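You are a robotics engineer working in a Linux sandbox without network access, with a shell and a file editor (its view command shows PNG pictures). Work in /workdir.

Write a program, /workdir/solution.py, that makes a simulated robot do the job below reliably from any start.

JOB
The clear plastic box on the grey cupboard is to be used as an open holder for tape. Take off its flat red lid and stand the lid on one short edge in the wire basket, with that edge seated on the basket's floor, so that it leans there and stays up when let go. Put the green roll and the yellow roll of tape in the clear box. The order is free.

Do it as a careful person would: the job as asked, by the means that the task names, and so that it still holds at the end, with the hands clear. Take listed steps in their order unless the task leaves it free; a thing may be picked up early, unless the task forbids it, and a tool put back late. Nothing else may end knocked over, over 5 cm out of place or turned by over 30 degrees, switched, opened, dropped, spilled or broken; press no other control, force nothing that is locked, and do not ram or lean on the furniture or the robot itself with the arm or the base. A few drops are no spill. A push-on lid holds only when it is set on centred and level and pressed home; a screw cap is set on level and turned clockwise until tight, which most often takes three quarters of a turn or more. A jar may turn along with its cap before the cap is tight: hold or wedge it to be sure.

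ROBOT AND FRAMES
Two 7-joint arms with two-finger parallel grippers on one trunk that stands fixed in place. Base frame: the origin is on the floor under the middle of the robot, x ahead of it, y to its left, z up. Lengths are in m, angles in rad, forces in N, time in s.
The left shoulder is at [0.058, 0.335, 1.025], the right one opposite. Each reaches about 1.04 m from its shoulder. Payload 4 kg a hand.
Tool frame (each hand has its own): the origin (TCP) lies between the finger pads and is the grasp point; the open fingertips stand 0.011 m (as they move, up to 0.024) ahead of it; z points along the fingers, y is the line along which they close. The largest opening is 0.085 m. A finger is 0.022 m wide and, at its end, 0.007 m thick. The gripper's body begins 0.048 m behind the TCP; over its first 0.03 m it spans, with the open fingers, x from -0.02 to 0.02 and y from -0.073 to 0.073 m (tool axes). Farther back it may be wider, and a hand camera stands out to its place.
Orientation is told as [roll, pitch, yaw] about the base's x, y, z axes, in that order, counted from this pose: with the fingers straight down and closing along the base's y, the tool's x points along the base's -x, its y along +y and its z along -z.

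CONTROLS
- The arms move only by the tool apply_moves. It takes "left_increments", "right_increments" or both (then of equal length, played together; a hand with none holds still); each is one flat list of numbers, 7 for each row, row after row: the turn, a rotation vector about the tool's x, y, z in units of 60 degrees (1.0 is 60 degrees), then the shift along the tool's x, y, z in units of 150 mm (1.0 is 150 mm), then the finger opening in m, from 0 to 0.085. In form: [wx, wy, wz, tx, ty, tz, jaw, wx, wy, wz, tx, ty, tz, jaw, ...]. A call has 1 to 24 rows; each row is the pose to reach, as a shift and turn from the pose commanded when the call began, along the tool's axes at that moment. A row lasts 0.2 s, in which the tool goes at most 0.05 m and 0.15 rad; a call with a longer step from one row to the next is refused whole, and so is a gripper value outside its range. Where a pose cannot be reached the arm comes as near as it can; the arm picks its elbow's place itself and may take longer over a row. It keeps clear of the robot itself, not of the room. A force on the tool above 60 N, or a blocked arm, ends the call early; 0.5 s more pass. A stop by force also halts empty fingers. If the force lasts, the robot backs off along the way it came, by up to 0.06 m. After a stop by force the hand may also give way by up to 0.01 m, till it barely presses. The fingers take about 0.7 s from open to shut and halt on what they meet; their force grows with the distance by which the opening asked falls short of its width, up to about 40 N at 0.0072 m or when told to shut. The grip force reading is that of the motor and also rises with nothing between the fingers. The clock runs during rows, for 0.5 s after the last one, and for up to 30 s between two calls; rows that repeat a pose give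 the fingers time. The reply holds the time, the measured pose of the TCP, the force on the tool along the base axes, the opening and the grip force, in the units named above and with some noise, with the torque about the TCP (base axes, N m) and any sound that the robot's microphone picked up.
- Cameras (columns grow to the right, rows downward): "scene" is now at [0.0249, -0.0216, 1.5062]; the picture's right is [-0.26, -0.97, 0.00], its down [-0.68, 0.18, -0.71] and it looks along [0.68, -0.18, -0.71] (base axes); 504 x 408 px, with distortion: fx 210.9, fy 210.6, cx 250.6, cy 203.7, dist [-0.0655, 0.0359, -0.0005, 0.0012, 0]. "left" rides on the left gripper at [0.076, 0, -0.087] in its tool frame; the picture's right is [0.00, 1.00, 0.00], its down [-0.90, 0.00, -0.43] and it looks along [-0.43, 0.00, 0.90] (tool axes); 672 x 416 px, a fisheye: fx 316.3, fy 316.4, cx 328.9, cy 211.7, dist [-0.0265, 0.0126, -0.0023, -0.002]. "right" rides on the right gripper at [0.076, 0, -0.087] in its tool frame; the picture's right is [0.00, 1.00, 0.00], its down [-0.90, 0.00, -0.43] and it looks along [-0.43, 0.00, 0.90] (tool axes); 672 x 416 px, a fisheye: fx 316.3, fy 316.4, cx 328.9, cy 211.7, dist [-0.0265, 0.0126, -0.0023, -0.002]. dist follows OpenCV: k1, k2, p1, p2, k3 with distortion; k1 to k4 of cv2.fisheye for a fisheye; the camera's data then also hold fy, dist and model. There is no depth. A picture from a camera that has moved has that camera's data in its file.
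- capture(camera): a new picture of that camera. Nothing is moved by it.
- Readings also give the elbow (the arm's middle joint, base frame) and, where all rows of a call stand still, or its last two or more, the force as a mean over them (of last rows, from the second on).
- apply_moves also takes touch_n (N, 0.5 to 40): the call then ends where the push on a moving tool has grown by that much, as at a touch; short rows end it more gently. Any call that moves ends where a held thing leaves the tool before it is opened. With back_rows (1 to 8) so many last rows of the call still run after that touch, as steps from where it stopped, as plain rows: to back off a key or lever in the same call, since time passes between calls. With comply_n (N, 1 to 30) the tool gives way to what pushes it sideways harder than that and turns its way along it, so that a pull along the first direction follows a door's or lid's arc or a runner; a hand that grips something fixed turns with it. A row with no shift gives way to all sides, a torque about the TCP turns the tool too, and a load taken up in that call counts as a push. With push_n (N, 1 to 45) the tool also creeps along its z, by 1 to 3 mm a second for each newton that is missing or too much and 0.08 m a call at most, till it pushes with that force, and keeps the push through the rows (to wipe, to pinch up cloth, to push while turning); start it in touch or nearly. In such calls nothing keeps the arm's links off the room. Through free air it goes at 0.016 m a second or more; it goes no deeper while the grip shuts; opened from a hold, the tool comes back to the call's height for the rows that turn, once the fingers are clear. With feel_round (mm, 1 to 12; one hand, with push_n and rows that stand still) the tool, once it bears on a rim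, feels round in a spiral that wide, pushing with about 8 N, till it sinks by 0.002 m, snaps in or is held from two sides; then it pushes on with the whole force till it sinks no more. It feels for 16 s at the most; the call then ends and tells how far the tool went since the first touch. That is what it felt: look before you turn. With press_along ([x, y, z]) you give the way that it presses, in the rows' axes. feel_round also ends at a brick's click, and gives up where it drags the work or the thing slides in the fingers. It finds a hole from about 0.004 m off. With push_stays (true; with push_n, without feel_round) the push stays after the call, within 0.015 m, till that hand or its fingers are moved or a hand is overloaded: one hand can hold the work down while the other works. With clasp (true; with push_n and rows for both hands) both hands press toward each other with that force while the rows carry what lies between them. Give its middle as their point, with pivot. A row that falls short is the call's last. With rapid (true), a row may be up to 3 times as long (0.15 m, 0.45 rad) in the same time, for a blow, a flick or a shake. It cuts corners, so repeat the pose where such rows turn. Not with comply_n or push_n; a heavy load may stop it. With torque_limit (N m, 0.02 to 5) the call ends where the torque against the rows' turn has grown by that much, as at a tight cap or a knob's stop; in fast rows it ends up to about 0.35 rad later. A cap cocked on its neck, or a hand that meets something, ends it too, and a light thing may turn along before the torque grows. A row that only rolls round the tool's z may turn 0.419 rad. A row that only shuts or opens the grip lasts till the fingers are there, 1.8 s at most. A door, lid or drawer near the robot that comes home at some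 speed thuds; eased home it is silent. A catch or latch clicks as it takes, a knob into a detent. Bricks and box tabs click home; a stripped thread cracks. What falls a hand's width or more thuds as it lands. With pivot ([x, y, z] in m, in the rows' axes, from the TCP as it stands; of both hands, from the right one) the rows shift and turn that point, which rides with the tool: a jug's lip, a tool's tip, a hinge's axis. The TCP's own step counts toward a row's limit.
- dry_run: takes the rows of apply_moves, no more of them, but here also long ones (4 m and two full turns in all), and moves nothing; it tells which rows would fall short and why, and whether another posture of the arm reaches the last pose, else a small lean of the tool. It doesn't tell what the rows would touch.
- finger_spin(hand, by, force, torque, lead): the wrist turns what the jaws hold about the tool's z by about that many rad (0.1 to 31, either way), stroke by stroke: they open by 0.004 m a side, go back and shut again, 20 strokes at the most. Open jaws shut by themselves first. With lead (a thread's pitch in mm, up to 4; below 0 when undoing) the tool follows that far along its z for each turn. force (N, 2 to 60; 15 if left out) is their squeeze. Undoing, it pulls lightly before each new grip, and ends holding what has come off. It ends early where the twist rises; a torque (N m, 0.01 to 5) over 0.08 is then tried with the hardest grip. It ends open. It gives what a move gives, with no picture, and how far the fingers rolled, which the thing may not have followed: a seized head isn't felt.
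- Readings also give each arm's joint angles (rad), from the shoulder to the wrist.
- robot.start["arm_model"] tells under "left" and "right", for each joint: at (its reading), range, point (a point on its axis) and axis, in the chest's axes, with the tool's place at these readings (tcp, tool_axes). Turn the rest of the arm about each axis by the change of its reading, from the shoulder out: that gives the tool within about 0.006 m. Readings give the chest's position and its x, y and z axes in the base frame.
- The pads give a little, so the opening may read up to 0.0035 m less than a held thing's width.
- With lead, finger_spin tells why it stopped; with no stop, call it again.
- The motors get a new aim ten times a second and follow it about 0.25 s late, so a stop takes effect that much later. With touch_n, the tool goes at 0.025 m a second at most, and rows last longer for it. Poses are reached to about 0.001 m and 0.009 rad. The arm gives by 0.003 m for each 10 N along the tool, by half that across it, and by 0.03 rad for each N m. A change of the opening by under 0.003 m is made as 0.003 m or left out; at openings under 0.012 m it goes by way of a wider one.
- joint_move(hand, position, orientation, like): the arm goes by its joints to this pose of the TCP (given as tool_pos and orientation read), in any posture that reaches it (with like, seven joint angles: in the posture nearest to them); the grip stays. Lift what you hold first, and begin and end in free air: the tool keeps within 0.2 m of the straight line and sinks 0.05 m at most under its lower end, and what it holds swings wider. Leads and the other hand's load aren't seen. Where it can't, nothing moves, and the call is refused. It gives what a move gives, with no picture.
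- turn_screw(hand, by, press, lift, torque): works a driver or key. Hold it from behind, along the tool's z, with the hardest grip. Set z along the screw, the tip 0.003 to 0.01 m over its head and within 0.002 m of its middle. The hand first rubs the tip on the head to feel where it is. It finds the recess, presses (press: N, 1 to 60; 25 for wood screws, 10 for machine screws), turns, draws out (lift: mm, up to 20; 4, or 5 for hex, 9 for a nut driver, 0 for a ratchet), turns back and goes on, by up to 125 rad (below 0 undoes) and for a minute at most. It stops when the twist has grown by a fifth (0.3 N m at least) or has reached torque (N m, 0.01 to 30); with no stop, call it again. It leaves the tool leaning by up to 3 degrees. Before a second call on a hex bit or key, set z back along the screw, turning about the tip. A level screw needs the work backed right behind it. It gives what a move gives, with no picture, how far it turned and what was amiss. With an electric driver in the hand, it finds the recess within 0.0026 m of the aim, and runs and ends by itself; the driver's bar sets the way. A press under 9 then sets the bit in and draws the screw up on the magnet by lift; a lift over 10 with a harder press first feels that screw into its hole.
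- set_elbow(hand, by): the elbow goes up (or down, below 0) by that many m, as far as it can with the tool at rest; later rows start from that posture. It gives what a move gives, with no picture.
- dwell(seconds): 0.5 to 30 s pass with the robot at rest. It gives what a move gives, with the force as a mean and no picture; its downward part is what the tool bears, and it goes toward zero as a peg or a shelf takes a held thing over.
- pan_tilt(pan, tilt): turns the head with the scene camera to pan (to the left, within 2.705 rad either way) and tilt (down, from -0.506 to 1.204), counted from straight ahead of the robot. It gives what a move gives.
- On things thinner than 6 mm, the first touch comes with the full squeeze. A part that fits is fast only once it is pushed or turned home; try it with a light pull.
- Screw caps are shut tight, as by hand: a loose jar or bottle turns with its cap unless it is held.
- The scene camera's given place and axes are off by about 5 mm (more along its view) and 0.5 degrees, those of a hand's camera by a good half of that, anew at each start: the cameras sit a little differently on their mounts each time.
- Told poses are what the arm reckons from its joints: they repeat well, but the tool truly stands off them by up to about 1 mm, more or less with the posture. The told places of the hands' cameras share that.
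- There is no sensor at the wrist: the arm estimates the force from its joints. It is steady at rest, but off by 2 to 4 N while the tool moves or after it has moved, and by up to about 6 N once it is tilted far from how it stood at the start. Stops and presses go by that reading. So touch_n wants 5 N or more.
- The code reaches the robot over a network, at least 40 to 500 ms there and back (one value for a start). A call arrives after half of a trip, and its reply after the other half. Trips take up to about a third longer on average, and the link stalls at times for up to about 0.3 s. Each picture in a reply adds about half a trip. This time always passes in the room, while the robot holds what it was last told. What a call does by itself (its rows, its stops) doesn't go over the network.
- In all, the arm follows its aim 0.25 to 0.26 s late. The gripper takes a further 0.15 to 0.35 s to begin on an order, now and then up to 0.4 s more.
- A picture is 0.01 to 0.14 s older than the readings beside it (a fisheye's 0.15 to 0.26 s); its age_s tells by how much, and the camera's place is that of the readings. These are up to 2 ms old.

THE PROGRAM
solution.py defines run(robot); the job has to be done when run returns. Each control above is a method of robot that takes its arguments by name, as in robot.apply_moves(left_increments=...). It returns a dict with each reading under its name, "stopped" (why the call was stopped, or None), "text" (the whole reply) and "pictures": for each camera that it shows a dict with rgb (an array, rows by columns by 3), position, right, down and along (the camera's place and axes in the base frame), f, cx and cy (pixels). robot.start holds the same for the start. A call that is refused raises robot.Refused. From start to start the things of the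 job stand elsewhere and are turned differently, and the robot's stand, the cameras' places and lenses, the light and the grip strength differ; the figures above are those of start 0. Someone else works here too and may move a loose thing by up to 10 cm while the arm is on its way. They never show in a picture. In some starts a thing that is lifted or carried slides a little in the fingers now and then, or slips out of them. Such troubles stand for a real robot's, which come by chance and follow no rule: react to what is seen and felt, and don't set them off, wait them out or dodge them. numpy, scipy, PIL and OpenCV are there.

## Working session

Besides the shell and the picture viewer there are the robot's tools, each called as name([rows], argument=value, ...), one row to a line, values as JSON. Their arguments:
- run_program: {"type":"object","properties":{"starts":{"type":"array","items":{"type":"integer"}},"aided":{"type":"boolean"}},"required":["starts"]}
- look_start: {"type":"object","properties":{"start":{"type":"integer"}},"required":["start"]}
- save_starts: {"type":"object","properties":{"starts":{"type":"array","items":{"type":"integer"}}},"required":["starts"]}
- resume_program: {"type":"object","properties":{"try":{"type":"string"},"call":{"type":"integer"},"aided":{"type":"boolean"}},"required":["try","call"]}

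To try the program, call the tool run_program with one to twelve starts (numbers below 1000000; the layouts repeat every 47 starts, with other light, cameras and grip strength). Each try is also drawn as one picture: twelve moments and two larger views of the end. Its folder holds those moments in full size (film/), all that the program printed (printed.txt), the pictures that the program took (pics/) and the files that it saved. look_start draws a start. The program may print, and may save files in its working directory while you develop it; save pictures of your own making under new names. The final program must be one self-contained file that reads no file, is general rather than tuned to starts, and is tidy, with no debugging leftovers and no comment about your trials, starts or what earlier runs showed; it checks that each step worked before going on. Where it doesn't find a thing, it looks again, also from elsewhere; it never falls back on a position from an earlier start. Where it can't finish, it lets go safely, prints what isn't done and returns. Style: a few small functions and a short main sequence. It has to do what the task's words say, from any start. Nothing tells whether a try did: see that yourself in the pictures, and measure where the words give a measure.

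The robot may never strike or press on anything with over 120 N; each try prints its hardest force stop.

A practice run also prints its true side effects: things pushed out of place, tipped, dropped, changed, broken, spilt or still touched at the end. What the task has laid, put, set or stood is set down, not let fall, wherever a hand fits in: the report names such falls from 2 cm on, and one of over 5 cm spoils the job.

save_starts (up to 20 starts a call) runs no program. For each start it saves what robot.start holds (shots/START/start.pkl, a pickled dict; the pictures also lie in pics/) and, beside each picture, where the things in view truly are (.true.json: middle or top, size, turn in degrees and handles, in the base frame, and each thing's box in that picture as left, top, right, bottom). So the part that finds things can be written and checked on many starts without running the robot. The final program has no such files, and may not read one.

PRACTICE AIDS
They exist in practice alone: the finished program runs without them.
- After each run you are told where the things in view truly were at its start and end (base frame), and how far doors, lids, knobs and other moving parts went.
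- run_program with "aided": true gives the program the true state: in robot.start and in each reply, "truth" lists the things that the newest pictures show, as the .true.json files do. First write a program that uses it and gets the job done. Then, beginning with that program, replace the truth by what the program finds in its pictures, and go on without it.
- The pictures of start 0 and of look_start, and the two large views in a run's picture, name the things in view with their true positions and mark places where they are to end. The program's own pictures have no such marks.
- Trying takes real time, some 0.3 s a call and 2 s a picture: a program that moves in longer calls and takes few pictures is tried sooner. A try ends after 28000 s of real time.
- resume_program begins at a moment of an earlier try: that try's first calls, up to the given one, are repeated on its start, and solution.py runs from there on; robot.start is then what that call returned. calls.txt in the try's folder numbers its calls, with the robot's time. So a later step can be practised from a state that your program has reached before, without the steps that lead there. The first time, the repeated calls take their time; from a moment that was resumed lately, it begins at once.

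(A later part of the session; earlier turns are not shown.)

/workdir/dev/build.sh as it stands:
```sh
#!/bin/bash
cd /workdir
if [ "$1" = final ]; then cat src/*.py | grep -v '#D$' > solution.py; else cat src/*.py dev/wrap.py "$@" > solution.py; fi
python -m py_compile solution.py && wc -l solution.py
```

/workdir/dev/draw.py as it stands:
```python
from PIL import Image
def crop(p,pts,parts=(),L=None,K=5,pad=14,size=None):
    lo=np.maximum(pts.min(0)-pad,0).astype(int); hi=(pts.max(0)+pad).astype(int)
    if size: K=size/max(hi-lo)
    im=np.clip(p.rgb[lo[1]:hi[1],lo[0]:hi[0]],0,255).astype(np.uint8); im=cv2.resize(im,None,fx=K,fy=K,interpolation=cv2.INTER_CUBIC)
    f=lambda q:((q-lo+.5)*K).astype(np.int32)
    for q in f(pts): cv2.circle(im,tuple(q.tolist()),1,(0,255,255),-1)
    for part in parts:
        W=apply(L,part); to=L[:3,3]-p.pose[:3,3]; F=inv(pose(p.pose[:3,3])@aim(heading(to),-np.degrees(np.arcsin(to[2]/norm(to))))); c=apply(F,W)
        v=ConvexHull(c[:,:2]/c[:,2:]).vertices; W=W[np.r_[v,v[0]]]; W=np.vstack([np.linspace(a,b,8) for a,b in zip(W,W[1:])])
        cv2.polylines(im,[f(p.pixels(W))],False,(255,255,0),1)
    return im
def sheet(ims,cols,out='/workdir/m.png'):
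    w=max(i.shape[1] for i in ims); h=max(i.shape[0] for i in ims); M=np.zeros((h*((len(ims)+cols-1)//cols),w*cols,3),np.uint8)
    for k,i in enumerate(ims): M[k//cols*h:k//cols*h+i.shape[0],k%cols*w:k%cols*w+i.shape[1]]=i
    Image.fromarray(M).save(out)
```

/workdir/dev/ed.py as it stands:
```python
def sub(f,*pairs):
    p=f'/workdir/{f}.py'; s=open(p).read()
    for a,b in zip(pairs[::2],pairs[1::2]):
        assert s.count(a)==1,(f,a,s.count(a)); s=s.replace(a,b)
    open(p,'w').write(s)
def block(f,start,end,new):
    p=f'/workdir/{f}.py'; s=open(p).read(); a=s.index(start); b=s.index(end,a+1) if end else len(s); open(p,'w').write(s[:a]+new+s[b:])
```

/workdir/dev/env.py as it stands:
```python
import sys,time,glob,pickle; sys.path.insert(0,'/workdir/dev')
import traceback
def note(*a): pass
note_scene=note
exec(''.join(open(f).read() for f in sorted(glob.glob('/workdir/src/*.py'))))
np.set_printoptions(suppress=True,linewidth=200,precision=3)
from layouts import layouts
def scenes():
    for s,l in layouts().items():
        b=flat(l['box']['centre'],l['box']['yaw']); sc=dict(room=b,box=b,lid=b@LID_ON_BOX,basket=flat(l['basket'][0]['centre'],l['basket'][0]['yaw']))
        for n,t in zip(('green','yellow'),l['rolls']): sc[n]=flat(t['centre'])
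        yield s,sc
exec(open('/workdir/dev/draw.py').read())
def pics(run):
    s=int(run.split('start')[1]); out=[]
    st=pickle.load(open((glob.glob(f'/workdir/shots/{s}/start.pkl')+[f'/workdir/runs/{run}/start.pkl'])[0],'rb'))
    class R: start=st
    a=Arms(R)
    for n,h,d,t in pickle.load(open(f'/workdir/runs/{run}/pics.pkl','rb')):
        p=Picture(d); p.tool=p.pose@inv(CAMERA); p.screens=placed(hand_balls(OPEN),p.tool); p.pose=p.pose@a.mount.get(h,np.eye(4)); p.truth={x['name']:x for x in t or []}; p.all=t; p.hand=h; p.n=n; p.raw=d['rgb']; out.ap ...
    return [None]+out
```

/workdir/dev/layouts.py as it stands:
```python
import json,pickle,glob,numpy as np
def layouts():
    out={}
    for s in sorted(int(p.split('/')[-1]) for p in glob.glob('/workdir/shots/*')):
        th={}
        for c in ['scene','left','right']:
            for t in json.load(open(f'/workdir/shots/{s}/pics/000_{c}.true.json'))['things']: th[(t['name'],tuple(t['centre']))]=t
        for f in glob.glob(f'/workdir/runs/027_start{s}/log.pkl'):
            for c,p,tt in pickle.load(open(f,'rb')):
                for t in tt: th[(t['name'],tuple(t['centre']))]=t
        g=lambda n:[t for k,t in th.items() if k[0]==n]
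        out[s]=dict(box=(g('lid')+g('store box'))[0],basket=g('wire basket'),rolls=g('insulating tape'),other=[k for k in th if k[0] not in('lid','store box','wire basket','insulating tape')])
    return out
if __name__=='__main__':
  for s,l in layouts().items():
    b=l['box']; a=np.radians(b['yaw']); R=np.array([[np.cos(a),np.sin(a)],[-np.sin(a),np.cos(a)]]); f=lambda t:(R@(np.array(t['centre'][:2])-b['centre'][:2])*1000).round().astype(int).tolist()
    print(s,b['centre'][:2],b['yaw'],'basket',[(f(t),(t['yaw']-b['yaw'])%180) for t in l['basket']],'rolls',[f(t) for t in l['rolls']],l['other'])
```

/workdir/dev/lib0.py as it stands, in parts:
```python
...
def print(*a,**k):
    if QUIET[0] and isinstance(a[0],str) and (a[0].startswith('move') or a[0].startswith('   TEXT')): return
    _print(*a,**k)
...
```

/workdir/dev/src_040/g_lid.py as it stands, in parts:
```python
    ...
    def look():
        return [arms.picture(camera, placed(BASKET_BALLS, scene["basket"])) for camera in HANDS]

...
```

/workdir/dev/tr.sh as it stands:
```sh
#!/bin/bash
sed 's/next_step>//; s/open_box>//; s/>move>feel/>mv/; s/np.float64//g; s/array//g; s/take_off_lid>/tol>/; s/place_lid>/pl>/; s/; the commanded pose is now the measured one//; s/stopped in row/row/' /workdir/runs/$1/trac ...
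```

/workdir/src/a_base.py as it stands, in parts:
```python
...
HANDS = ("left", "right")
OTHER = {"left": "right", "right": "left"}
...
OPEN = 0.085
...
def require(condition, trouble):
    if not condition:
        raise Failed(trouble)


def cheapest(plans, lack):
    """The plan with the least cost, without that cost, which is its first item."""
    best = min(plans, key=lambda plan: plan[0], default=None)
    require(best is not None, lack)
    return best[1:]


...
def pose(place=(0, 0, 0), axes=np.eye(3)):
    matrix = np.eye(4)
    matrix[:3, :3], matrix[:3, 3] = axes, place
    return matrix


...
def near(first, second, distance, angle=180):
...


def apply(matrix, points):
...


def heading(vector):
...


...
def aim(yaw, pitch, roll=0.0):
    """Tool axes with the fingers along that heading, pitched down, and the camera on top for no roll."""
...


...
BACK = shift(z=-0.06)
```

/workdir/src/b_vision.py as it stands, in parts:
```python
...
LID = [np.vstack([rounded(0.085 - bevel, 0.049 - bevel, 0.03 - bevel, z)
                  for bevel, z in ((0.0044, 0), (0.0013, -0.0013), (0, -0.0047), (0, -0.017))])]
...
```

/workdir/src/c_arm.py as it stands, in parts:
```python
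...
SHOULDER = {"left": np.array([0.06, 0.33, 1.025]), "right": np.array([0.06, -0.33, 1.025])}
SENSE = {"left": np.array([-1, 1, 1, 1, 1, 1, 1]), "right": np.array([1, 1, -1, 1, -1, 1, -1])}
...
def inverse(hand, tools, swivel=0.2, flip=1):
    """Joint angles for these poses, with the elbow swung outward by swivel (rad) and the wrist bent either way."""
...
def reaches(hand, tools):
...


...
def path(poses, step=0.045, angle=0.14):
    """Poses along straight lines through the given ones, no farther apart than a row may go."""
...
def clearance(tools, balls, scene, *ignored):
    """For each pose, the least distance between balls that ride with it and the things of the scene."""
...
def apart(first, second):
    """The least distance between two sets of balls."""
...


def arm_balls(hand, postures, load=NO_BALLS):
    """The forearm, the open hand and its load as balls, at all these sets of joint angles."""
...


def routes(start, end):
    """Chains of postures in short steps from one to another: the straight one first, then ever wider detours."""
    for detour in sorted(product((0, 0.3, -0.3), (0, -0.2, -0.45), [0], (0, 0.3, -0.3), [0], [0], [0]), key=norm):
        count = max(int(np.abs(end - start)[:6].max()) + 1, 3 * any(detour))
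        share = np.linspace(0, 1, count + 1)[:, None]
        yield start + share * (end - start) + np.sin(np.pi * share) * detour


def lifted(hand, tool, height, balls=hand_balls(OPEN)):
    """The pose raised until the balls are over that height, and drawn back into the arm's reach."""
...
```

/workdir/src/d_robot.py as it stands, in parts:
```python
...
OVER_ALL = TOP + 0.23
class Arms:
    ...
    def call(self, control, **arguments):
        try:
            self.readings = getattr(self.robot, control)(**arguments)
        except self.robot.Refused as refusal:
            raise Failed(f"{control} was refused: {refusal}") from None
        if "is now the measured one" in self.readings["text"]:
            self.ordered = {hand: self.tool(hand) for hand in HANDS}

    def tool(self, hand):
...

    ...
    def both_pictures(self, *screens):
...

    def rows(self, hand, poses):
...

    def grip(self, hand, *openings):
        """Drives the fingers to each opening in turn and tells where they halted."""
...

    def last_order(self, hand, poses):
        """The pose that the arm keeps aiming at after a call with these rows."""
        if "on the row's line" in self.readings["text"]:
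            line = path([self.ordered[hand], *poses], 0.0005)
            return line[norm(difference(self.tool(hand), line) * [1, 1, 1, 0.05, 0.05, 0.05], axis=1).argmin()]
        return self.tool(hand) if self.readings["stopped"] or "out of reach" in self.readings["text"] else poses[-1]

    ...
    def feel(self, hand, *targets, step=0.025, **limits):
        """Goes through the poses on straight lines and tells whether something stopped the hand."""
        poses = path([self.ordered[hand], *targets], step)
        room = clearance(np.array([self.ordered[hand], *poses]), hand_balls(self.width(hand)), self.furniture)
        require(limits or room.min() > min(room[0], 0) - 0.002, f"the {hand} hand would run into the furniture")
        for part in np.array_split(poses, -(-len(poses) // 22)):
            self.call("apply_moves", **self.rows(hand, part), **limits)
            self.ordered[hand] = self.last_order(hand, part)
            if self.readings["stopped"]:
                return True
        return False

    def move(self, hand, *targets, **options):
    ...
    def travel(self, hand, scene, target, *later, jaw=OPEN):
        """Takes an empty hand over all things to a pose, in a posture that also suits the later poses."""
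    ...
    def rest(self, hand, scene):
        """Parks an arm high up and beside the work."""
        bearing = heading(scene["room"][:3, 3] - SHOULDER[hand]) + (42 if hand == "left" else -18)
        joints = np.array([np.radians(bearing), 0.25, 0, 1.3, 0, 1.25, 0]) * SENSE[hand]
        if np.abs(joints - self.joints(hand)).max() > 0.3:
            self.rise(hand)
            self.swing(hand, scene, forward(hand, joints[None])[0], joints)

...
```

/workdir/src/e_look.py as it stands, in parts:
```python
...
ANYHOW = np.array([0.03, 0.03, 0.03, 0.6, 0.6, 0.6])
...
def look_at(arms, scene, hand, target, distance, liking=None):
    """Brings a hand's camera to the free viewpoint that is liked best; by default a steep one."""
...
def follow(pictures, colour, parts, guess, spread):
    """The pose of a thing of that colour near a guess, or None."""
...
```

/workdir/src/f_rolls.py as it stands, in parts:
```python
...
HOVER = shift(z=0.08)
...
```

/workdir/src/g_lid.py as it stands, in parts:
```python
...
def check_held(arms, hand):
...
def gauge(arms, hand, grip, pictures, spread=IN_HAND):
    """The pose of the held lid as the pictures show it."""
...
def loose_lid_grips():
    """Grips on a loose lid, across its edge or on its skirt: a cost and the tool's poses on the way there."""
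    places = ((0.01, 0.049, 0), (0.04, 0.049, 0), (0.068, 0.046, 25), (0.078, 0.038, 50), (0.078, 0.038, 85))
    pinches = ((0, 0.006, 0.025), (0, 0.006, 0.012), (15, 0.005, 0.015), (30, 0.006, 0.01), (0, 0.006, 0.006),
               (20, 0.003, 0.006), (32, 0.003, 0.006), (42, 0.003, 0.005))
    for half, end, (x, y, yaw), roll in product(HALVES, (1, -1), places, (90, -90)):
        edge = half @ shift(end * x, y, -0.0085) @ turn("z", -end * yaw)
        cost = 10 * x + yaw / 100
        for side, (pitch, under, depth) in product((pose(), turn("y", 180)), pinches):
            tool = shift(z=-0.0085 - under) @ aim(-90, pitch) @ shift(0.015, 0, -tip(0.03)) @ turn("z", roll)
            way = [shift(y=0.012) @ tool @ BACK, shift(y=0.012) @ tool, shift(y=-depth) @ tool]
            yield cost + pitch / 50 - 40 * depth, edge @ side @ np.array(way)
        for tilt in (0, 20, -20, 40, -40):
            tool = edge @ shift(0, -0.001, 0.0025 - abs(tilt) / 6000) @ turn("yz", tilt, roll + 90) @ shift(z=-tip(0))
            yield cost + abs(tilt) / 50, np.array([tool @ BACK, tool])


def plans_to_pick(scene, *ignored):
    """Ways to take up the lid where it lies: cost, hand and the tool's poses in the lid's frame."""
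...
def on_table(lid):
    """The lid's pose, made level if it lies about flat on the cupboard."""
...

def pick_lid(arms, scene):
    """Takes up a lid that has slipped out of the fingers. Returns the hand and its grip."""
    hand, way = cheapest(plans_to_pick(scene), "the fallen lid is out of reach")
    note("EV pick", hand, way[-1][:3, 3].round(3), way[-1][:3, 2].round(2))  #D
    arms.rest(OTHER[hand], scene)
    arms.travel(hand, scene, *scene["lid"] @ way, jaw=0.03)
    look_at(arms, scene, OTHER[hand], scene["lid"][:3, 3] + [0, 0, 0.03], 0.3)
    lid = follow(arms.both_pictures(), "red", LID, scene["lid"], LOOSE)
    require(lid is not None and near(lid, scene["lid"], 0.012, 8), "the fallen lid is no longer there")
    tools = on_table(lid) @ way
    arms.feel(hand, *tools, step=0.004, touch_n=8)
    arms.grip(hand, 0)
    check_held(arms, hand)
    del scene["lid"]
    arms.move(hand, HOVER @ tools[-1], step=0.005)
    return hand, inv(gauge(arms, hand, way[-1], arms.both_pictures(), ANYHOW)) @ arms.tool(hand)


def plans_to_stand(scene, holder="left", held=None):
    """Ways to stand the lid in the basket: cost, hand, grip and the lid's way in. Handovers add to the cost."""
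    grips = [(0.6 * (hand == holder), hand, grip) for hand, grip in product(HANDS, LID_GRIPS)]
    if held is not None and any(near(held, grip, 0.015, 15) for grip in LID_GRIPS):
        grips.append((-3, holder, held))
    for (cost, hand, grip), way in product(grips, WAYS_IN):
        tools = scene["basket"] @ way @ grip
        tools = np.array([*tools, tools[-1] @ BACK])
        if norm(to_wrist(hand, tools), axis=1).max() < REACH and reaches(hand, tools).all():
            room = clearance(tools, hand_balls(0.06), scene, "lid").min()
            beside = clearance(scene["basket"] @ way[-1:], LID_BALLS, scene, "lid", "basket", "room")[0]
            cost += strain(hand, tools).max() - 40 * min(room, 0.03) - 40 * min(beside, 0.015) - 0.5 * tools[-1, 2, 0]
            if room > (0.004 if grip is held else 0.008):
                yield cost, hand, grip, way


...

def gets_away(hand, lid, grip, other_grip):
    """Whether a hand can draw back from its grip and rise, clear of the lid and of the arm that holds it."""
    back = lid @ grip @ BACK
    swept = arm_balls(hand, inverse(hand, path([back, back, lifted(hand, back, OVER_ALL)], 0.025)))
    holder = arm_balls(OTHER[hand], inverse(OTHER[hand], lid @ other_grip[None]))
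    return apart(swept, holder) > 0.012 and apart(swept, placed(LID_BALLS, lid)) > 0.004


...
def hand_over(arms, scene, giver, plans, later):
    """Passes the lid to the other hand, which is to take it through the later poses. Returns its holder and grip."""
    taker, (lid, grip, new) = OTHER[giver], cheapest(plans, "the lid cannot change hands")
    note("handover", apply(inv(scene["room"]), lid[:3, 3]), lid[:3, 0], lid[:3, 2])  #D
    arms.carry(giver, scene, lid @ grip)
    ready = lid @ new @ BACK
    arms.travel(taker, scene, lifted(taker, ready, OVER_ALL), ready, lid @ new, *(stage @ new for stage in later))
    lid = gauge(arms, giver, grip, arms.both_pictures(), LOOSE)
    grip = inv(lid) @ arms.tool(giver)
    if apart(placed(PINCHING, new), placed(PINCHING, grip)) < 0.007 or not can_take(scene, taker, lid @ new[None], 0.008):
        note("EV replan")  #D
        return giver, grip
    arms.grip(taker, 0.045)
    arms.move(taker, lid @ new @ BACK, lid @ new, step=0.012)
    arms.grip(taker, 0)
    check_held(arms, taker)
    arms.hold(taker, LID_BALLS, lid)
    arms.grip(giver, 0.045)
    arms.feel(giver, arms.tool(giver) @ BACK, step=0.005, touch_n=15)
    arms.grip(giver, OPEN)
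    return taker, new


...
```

```bash
cd /workdir && dev/tr.sh 046_start12 200 | grep -E "= lid|find_lid|fit follow|SCENE|pick_lid.*PIC" | tail -22; Q=1 dev/tr.sh 046_start14 200 | grep -B12 -m1 "no free way" | grep -E "SCENE|roll plan"; dev/tr.sh 046_start14 200 | grep -B12 -A2 -m1 "missed the yellow"
```

```text
# fit follow 0.826 (([ 0.5358, -0.0458,  0.9071]), (62.3), ([-0.01,  0.07,  1.  ]))
     = lid [0.534, -0.046, 0.965] y62.0 t3 [0.954, 0.977]
     = lid [0.545, -0.015, 0.958] y152.0 t75 [0.862, 1.055]
     = lid [0.526, -0.013, 0.931] y-117.0 t120 [0.882, 0.979]
     = lid [0.536, -0.045, 0.895] y-117.0 t120 [0.847, 0.944]
     = lid [0.493, -0.028, 0.849] y-120.0 t87 [0.8, 0.898]
     = lid [0.491, -0.027, 0.849] y-120.0 t90 [0.8, 0.898]
# fit find_lid 0.767 (([ 0.4749, -0.0468,  0.8774]), (58.0), ([ 0.57, -0.82, -0.02]))
# SCENE box[1, 0, 0]y-1z1.00 basket[154, -22, 0]y82z1.00 green[-101, 137, 0]y-45z1.00 yellow[-311, 29, 0]y44z1.00 lid[-290, 177, 77]y11z-0.02 missing 
183 tNone recover_lid>pick_lid>both_pictures>picture left PIC23
185 tNone recover_lid>pick_lid>both_pictures>picture right PIC24
# fit follow 0.955 (([ 0.4847, -0.0215,  0.848 ]), (60.5), ([ 0.01, -1.  ,  0.01]))
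# fit find_lid 0.767 (([ 0.4715, -0.0458,  0.8787]), (58.0), ([ 0.59, -0.8 ,  0.1 ]))
# SCENE box[1, 0, 0]y-1z1.00 basket[154, -23, 0]y81z1.00 green[-101, 137, 0]y-46z1.00 yellow[-312, 29, 0]y41z1.00 lid[-292, 180, 79]y11z0.10 missing 
220 tNone recover_lid>pick_lid>both_pictures>picture left PIC27
222 tNone recover_lid>pick_lid>both_pictures>picture right PIC28
# fit follow 0.918 (([ 0.4842, -0.0216,  0.8496]), (60.2), ([-0.01, -1.  , -0.  ]))
# fit find_lid 0.769 (([ 0.475 , -0.0468,  0.8767]), (58.0), ([ 0.57, -0.82, -0.02]))
# SCENE box[1, 0, 0]y-1z1.00 basket[155, -23, 0]y81z1.00 green[-100, 137, 0]y-45z1.00 yellow[-311, 29, 0]y40z1.00 lid[-290, 177, 77]y11z-0.02 missing 
256 tNone recover_lid>pick_lid>both_pictures>picture left PIC31
258 tNone recover_lid>pick_lid>both_pictures>picture right PIC32
# fit follow 0.932 (([ 0.485 , -0.0215,  0.8477]), (60.5), ([ 0.01, -1.  ,  0.01]))
# SCENE box[-33, 0, 0]y0z1.00 basket[147, 31, 0]y-0z1.00 yellow[-309, -20, 0]y45z1.00 lid[183, 27, 101]y-103z0.14 green[8, -6, 0]y-2z1.00 missing 
# roll plan yellow left 0.019 -0.914 -0.956 [-0.1045 -0.1384  0.9848 -0.036   0.      0.0094]
424 t864.4 move_roll>rest>swing left p[0.6562,0.4387,1.0959] F[1.7,0.5,-1.5] w0.0852 g0.0
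425 t867.2 move_roll>rest>swing left p[0.5562,0.4918,1.1474] F[0.9,-0.1,-0.9] w0.0852 g0.0
426 t868.2 move_roll>travel>rise>mv right p[0.4568,-0.1937,1.0442] F[-1.2,1.0,1.0] w0.0852 g0.0
427 t871.6 move_roll>travel>swing right p[0.5214,-0.1418,1.1208] F[0.1,1.3,0.9] w0.0852 g0.1
428 t874.9 move_roll>travel>swing right p[0.5881,-0.2212,1.0423] F[0.8,0.9,0.2] w0.0852 g0.0
429 t876.8 move_roll>travel>mv right p[0.5873,-0.2205,0.9086] F[-0.3,1.6,-0.2] w0.0852 g0.0
431 tNone move_roll>pick_roll>picture right PIC57
# fit follow 0.845 (([ 0.5999, -0.241 ,  0.8   ]), (92.4), ([0., 0., 1.]))
432 t880.1 move_roll>pick_roll>grip right p[0.5872,-0.2207,0.909] F[-0.2,1.5,-0.3] w0.0379 g0.1
433 t884.4 move_roll>pick_roll>mv right p[0.5855,-0.2255,0.828] F[0.4,0.7,-0.1] w0.0379 g0.1
     = insulating tape [0.597, -0.168, 0.809] y-105.0 t0 [0.8, 0.819]
434 t886.3 move_roll>pick_roll>grip right p[0.5856,-0.2254,0.8284] F[0.2,0.7,-0.1] w0.0 g26.9
# TROUBLE the fingers missed the yellow roll
435 t887.4 let_go>grip left p[0.5562,0.4918,1.1475] F[0.1,-0.2,-0.8] w0.0852 g0.1
436 t889.0 let_go>draw_back>grip right p[0.5856,-0.2254,0.8284] F[0.2,0.7,0.0] w0.03 g0.1
```

```bash
cd /workdir && Q=1 dev/tr.sh 046_start9 220 | sed 's/recover_lid>pl>place_lid>//' | grep -B4 -A3 "REFUSED" | head -20; cat > /tmp/e2.py <<'EOF'
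exec(open('/workdir/dev/ed.py').read())
sub('src/d_robot','''        if "is now the measured one" in self.readings["text"]:
            self.ordered = {hand: self.tool(hand) for hand in HANDS}
''','''        if self.readings["stopped"]:
            self.ordered = {hand: self.tool(hand) for hand in HANDS}
''','''    def last_order(self, hand, poses):
        """The pose that the arm keeps aiming at after a call with these rows."""
        if "on the row's line" in self.readings["text"]:
            line = path([self.ordered[hand], *poses], 0.0005)
''','''    def last_order(self, hand, poses):
        """The pose that the arm keeps aiming at after a call that was to lead it along these poses."""
        if "on the row's line" in self.readings["text"]:
            line = path(poses, 0.0005)
''','''            self.call("apply_moves", **self.rows(hand, part), **limits)
            self.ordered[hand] = self.last_order(hand, part)
''','''            start = self.ordered[hand]
            self.call("apply_moves", **self.rows(hand, part), **limits)
            self.ordered[hand] = self.last_order(hand, [start, *part])
''','''        """Parks an arm high up and beside the work."""
        bearing = heading(scene["room"][:3, 3] - SHOULDER[hand]) + (42 if hand == "left" else -18)
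        joints = np.array([np.radians(bearing), 0.25, 0, 1.3, 0, 1.25, 0]) * SENSE[hand]
''','''        joints = parked(hand, scene)
''')
sub('src/c_arm','def routes(','''def parked(hand, scene):
    """A posture high up and back from the work."""
    bearing = heading(scene["room"][:3, 3] - SHOULDER[hand]) + (35 if hand == "left" else -18)
    return np.array([np.radians(bearing), -0.2, 0, 1.7, 0, 1.35, 0]) * SENSE[hand]


def routes(''')
sub('src/g_lid','''def gets_away(hand, lid, grip, other_grip):
    """Whether a hand can draw back from its grip and rise, clear of the lid and of the arm that holds it."""
    back = lid @ grip @ BACK
    swept = arm_balls(hand, inverse(hand, path([back, back, lifted(hand, back, OVER_ALL)], 0.025)))
''','''def way_out(hand, lid, grip):
    """The poses by which a hand draws back from its grip on the lid and rises over it."""
    return [lid @ grip @ BACK, lifted(hand, lid @ grip @ BACK, lid[2, 3] + 0.085)]


def gets_away(hand, lid, grip, other_grip):
    """Whether a hand's way out is clear of the lid and of the arm that holds it."""
    swept = arm_balls(hand, inverse(hand, path(way_out(hand, lid, grip)[::-1], 0.025)))
''','''    ready = lid @ new @ BACK
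    arms.travel(taker, scene, lifted(taker, ready, OVER_ALL), ready, lid @ new, *(stage @ new for stage in later))
''','''    arms.travel(taker, scene, *way_out(taker, lid, new)[::-1], *(stage @ new for stage in (lid, *later)))
''','''    arms.feel(giver, arms.tool(giver) @ BACK, step=0.005, touch_n=15)
    arms.grip(giver, OPEN)
''','''    back, high = way_out(giver, lid, grip)
    arms.feel(giver, back, step=0.005, touch_n=15)
    arms.grip(giver, OPEN)
    arms.feel(giver, high)
''')
block('src/g_lid','def pick_lid','def plans_to_stand','''def pick_lid(arms, scene, tries=3):
    """Takes up a lid that has slipped out of the fingers, after a closer look. Returns the hand and its grip."""
    before, (hand, way) = scene["lid"], cheapest(plans_to_pick(scene), "the fallen lid is out of reach")
    note("EV pick", hand, way[-1][:3, 3].round(3), way[-1][:3, 2].round(2))  #D
    arms.rest(OTHER[hand], scene)
    arms.travel(hand, scene, HOVER @ before @ way[0], *before @ way, jaw=0.03)
    look_at(arms, scene, OTHER[hand], before[:3, 3] + [0, 0, 0.03], 0.3)
    lid = follow(arms.both_pictures(), "red", LID, before, ANYHOW)
    require(lid is not None and tries, "the fallen lid is no longer there")
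    scene["lid"] = on_table(lid)
    if not near(scene["lid"], before, 0.008, 5):
        return pick_lid(arms, scene, tries - 1)
    tools = scene["lid"] @ way
    arms.feel(hand, *tools, step=0.005, touch_n=8)
    arms.grip(hand, 0)
    check_held(arms, hand)
    del scene["lid"]
    arms.move(hand, HOVER @ tools[-1], step=0.005)
    return hand, inv(gauge(arms, hand, way[-1], arms.both_pictures(), ANYHOW)) @ arms.tool(hand)


''')
sub('src/g_lid','for tilt in (0, 20, -20, 40, -40):','for tilt in range(-66, 67, 22):')
EOF
python /tmp/e2.py; cat > dev/t15.py <<'EOF'
exec(open('/workdir/dev/env.py').read())
# gap between an arm at roll picks over the table and the other, parked arm
for s,sc in list(scenes())[::4]:
    out=[]
    for hand in HANDS:
        o=arm_balls(OTHER[hand],parked(OTHER[hand],sc)[None]); worst=(1,)
        for x,y in product((-0.32,-0.25,-0.1,0.2),(-0.14,0,0.19)):
            p=apply(sc['room'],[x,y,0.03]); t=pose(p)@aim(heading(p-SHOULDER[hand]),70); T=np.array([t,lifted(hand,t,OVER_ALL)])
            if reaches(hand,T).all(): worst=min(worst,(round(apart(arm_balls(hand,inverse(hand,T)),o),3),x,y))
        out.append((hand,worst,round(clearance(pose()[None],o,sc)[0],3)))
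    print(s,out)
EOF
python dev/t15.py | sed 's/np.float64//g'
```

```text
333 t701.4 sight_basket>carry>mv left p[0.8214,0.1946,1.0625] F[-0.4,-2.5,-1.6] w0.0165 g44.7 q[0.1,0.6,-0.0,1.6,0.5,-0.2,-0.3]
     = lid [0.857, 0.192, 0.998] y-52.0 t83 [0.905, 1.091]
# VIEW [30. 35.  0.] 2.476 0.059
334 t704.6 sight_basket>look_at>travel>swing right p[0.739,-0.084,1.4326] F[-0.8,2.2,-2.4] w0.0853 g0.1 q[0.4,0.3,-0.0,1.0,0.5,0.6,-0.3]
335 joint_move sight_basket>look_at>travel>swing REFUSED it found no way there; nothing moved
336 t707.3 sight_basket>look_at>travel>swing>mv right p[0.7845,0.0603,1.4564] F[-0.7,2.6,-1.5] w0.0853 g0.1 q[0.2,0.5,-0.4,1.0,0.6,-0.1,-0.1]
337 t711.0 sight_basket>look_at>travel>swing right p[0.7803,0.0465,1.0709] F[-0.7,1.9,2.2] w0.0853 g0.0 q[0.0,0.9,-0.3,1.2,1.5,-0.8,-1.0]
338 t712.6 sight_basket>look_at>travel>mv right p[0.7813,0.0467,0.9818] F[-0.3,2.5,-0.4] w0.0853 g0.0 q[0.0,1.1,-0.3,1.3,1.4,-0.8,-0.7]
--
357 t751.1 sight_basket>carry>mv left p[0.8201,0.196,1.0661] F[1.0,-1.6,-1.8] w0.0165 g44.6 q[0.2,0.6,0.0,1.6,0.3,-0.1,-0.2]
     = lid [0.852, 0.195, 0.999] y-39.0 t84 [0.904, 1.093]
# VIEW [30. 35.  0.] 2.477 0.058
358 t754.3 sight_basket>look_at>travel>swing right p[0.6547,-0.1156,1.4251] F[-1.8,1.3,-1.7] w0.0853 g0.0 q[0.4,0.1,-0.0,1.3,0.5,0.6,-0.3]
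359 joint_move sight_basket>look_at>travel>swing REFUSED it found no way there; nothing moved
360 t757.0 sight_basket>look_at>travel>swing>mv right p[0.7012,0.0438,1.463] F[-1.2,0.4,-0.6] w0.0853 g0.0 q[0.1,0.3,-0.5,1.2,0.4,-0.1,0.0]
361 t761.0 sight_basket>look_at>travel>swing right p[0.7794,0.0478,1.0711] F[-0.9,2.8,1.0] w0.0853 g0.1 q[0.1,0.9,-0.2,1.2,1.5,-0.8,-1.0]
362 t762.8 sight_basket>look_at>travel>mv right p[0.779,0.0479,0.9822] F[-0.5,1.8,0.1] w0.0853 g0.0 q[0.0,1.0,-0.3,1.3,1.4,-0.8,-0.7]
0 [('left', ((0.113), -0.32, 0.19), (0.296)), ('right', ((0.316), -0.1, 0.19), (0.499))]
4 [('left', ((0.13), -0.32, 0), (0.281)), ('right', ((0.276), -0.1, 0.19), (0.472))]
8 [('left', ((0.137), -0.32, 0), (0.299)), ('right', ((0.278), -0.1, 0.19), (0.472))]
12 [('left', ((0.104), -0.32, 0), (0.251)), ('right', ((0.253), -0.1, 0.19), (0.454))]
16 [('left', ((0.282), -0.32, 0.19), (0.459)), ('right', ((0.229), -0.25, 0.19), (0.381))]
20 [('left', ((0.071), -0.32, 0.19), (0.271)), ('right', ((0.342), -0.1, 0.19), (0.519))]
24 [('left', ((0.05), -0.32, 0), (0.254)), ('right', ((0.259), -0.1, 0.19), (0.448))]
28 [('left', ((0.085), -0.32, 0), (0.252)), ('right', ((0.269), -0.1, 0.19), (0.464))]
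32 [('left', ((0.11), -0.32, 0), (0.26)), ('right', ((0.286), -0.1, 0.19), (0.479))]
```

```bash
cd /workdir && python - <<'EOF'
exec(open('/workdir/dev/ed.py').read())
sub('src/g_lid','HOVER @ before @ way[0], *before','lifted(hand, HOVER @ before @ way[0], 0), *before')
EOF
python dev/t2.py > /tmp/t2_after.txt 2>&1; diff <(cut -d' ' -f1,3- /tmp/t2_before.txt) <(cut -d' ' -f1,3- /tmp/t2_after.txt) | grep '^[<>]' | sed 's/store.*//' | cut -c1-170; dev/build.sh
```

```text
< 0 tip12/-25N ho[-20,16,15] V[-30.  25.   0.]2.29/0.060 stand/r 
> 0 tip12/-25N ho[-20,10,22] V[-30.  25.   0.]2.29/0.060 stand/r 
< 2 tip12/-25 ho[-4,16,15] V[-40.  45.   0.]2.51/0.060 stand/r 
< 3 tip12/-25N ho[-4,16,15] V[-40.   25.    0.1]2.22/0.053 stand/r 
> 2 tip12/-25 ho[-12,4,15] V[-40.  45.   0.]2.51/0.060 stand/r 
> 3 tip12/-25N ho[-12,4,15] V[-40.   25.    0.1]2.22/0.053 stand/r 
< 5 ASIDE:y/r/-3.3/t0 tip12/-25N ho[-20,16,15] V[-40.  35.   0.]2.64/0.060 stand/r 
< 6 ASIDE:g/r/-3.2/t0 tip12/-25 ho[-4,16,15] V[-50.    35.     0.05]2.41/0.055 stand/r 
< 7 tip12/-25 ho[-20,16,15] V[-50.  35.   0.]2.59/0.060 stand/r 
> 5 ASIDE:y/r/-3.3/t0 tip12/-25N ho[-20,10,15] V[-40.  35.   0.]2.64/0.060 stand/r 
> 6 ASIDE:g/r/-3.2/t0 tip12/-25 ho[-12,4,15] V[-50.    35.     0.05]2.41/0.055 stand/r 
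> 7 tip12/-25 ho[-20,10,15] V[-50.  35.   0.]2.59/0.060 stand/r 
< 9 tip12/-25 ho[-4,16,15] V[-60.    35.     0.05]2.43/0.060 stand/r 
> 9 tip12/-25 ho[-4,4,15] V[-60.    35.     0.05]2.43/0.060 stand/r 
< 11 ASIDE:y/r/-3.2/t0 tip12/-25 ho[-4,16,15] V[-50.    25.     0.05]2.30/0.058 stand/r 
< 12 tip12/-25 ho[-20,16,15] V[-50.  25.   0.]2.52/0.060 stand/r 
< 13 ASIDE:g/r/-3.2/t0 tip12/-25 ho[-20,16,15] V[-50.  35.   0.]2.61/0.060 stand/r 
> 11 ASIDE:y/r/-3.2/t0 tip12/-25 ho[-12,4,15] V[-50.    25.     0.05]2.30/0.058 stand/r 
> 12 tip12/-25 ho[-20,10,15] V[-50.  25.   0.]2.52/0.060 stand/r 
> 13 ASIDE:g/r/-3.2/t0 tip12/-25 ho[-20,10,15] V[-50.  35.   0.]2.61/0.060 stand/r 
< 17 ASIDE:y/l/-3.3/t0 tip12/-25 ho[-4,16,15] V[-40.   35.    0.1]2.23/0.029 stand/r 
< 18 tip12/-25N ho[-4,16,15] V[-50.   35.    0.1]2.33/0.060 stand/r 
> 17 ASIDE:y/l/-3.3/t0 tip12/-25 ho[-12,4,15] V[-40.   35.    0.1]2.23/0.029 stand/r 
> 18 tip12/-25N ho[-12,4,15] V[-50.   35.    0.1]2.33/0.060 stand/r 
< 20 tip21/-25 ho[-4,16,15] V[10. 35.  0.]2.51/0.060 stand/r 
< 21 tip12/-25 ho[-4,16,15] V[-40.  35.   0.]2.49/0.049 stand/r 
> 20 tip21/-25 ho[-12,4,15] V[10. 35.  0.]2.51/0.060 stand/r 
> 21 tip12/-25 ho[-12,4,15] V[-40.  35.   0.]2.49/0.049 stand/r 
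< 23 tip12/-25 ho[-20,16,15] V[-40.  25.   0.]2.39/0.060 stand/r 
< 24 tip12/-25 ho[-20,16,15] V[-50.  35.   0.]2.54/0.060 stand/r 
< 25 ASIDE:y/r/-3.3/t0 tip12/-25 ho[-20,16,15] V[-50.  35.   0.]2.57/0.060 stand/r 
> 23 tip12/-25 ho[-20,10,22] V[-40.  25.   0.]2.39/0.060 stand/r 
> 24 tip12/-25 ho[-20,10,15] V[-50.  35.   0.]2.54/0.060 stand/r 
> 25 ASIDE:y/r/-3.3/t0 tip12/-25 ho[-20,30,15] V[-50.  35.   0.]2.57/0.060 stand/r 
< 27 ASIDE:y/r/-3.2/t0 tip18/-25 ho[-4,16,15] V[-30.  45.   0.]2.50/0.060 stand/r 
< 28 ASIDE:y/r/-3.2/t0 tip12/-25N ho[-4,16,15] V[-20.  35.   0.]2.51/0.060 stand/r 
< 29 ASIDE:y/r/-3.2/t0 tip12/-25 ho[-20,16,15] V[-40.  25.   0.]2.43/0.060 stand/r 
> 27 ASIDE:y/r/-3.2/t0 tip18/-25 ho[-12,4,15] V[-30.  45.   0.]2.50/0.060 stand/r 
> 28 ASIDE:y/r/-3.2/t0 tip12/-25N ho[-12,4,15] V[-20.  35.   0.]2.51/0.060 stand/r 
> 29 ASIDE:y/r/-3.2/t0 tip12/-25 ho[-20,10,15] V[-40.  25.   0.]2.43/0.060 stand/r 
< 31 ASIDE:y/r/-3.2/t0 tip12/-25N ho[-4,16,15] V[-40.  25.   0.]2.45/0.060 stand/r 
< 32 tip12/-25N ho[-20,16,15] V[-30.  25.   0.]2.48/0.060 stand/r 
< 33 tip12/-25 ho[-4,16,15] V[-50.  45.   0.]2.51/0.060 stand/r 
> 31 ASIDE:y/r/-3.2/t0 tip12/-25N ho[-12,4,15] V[-40.  25.   0.]2.45/0.060 stand/r 
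> 32 tip12/-25N ho[-20,10,15] V[-30.  25.   0.]2.48/0.060 stand/r 
> 33 tip12/-25 ho[-12,4,15] V[-50.  45.   0.]2.51/0.060 stand/r 
1465 solution.py
```

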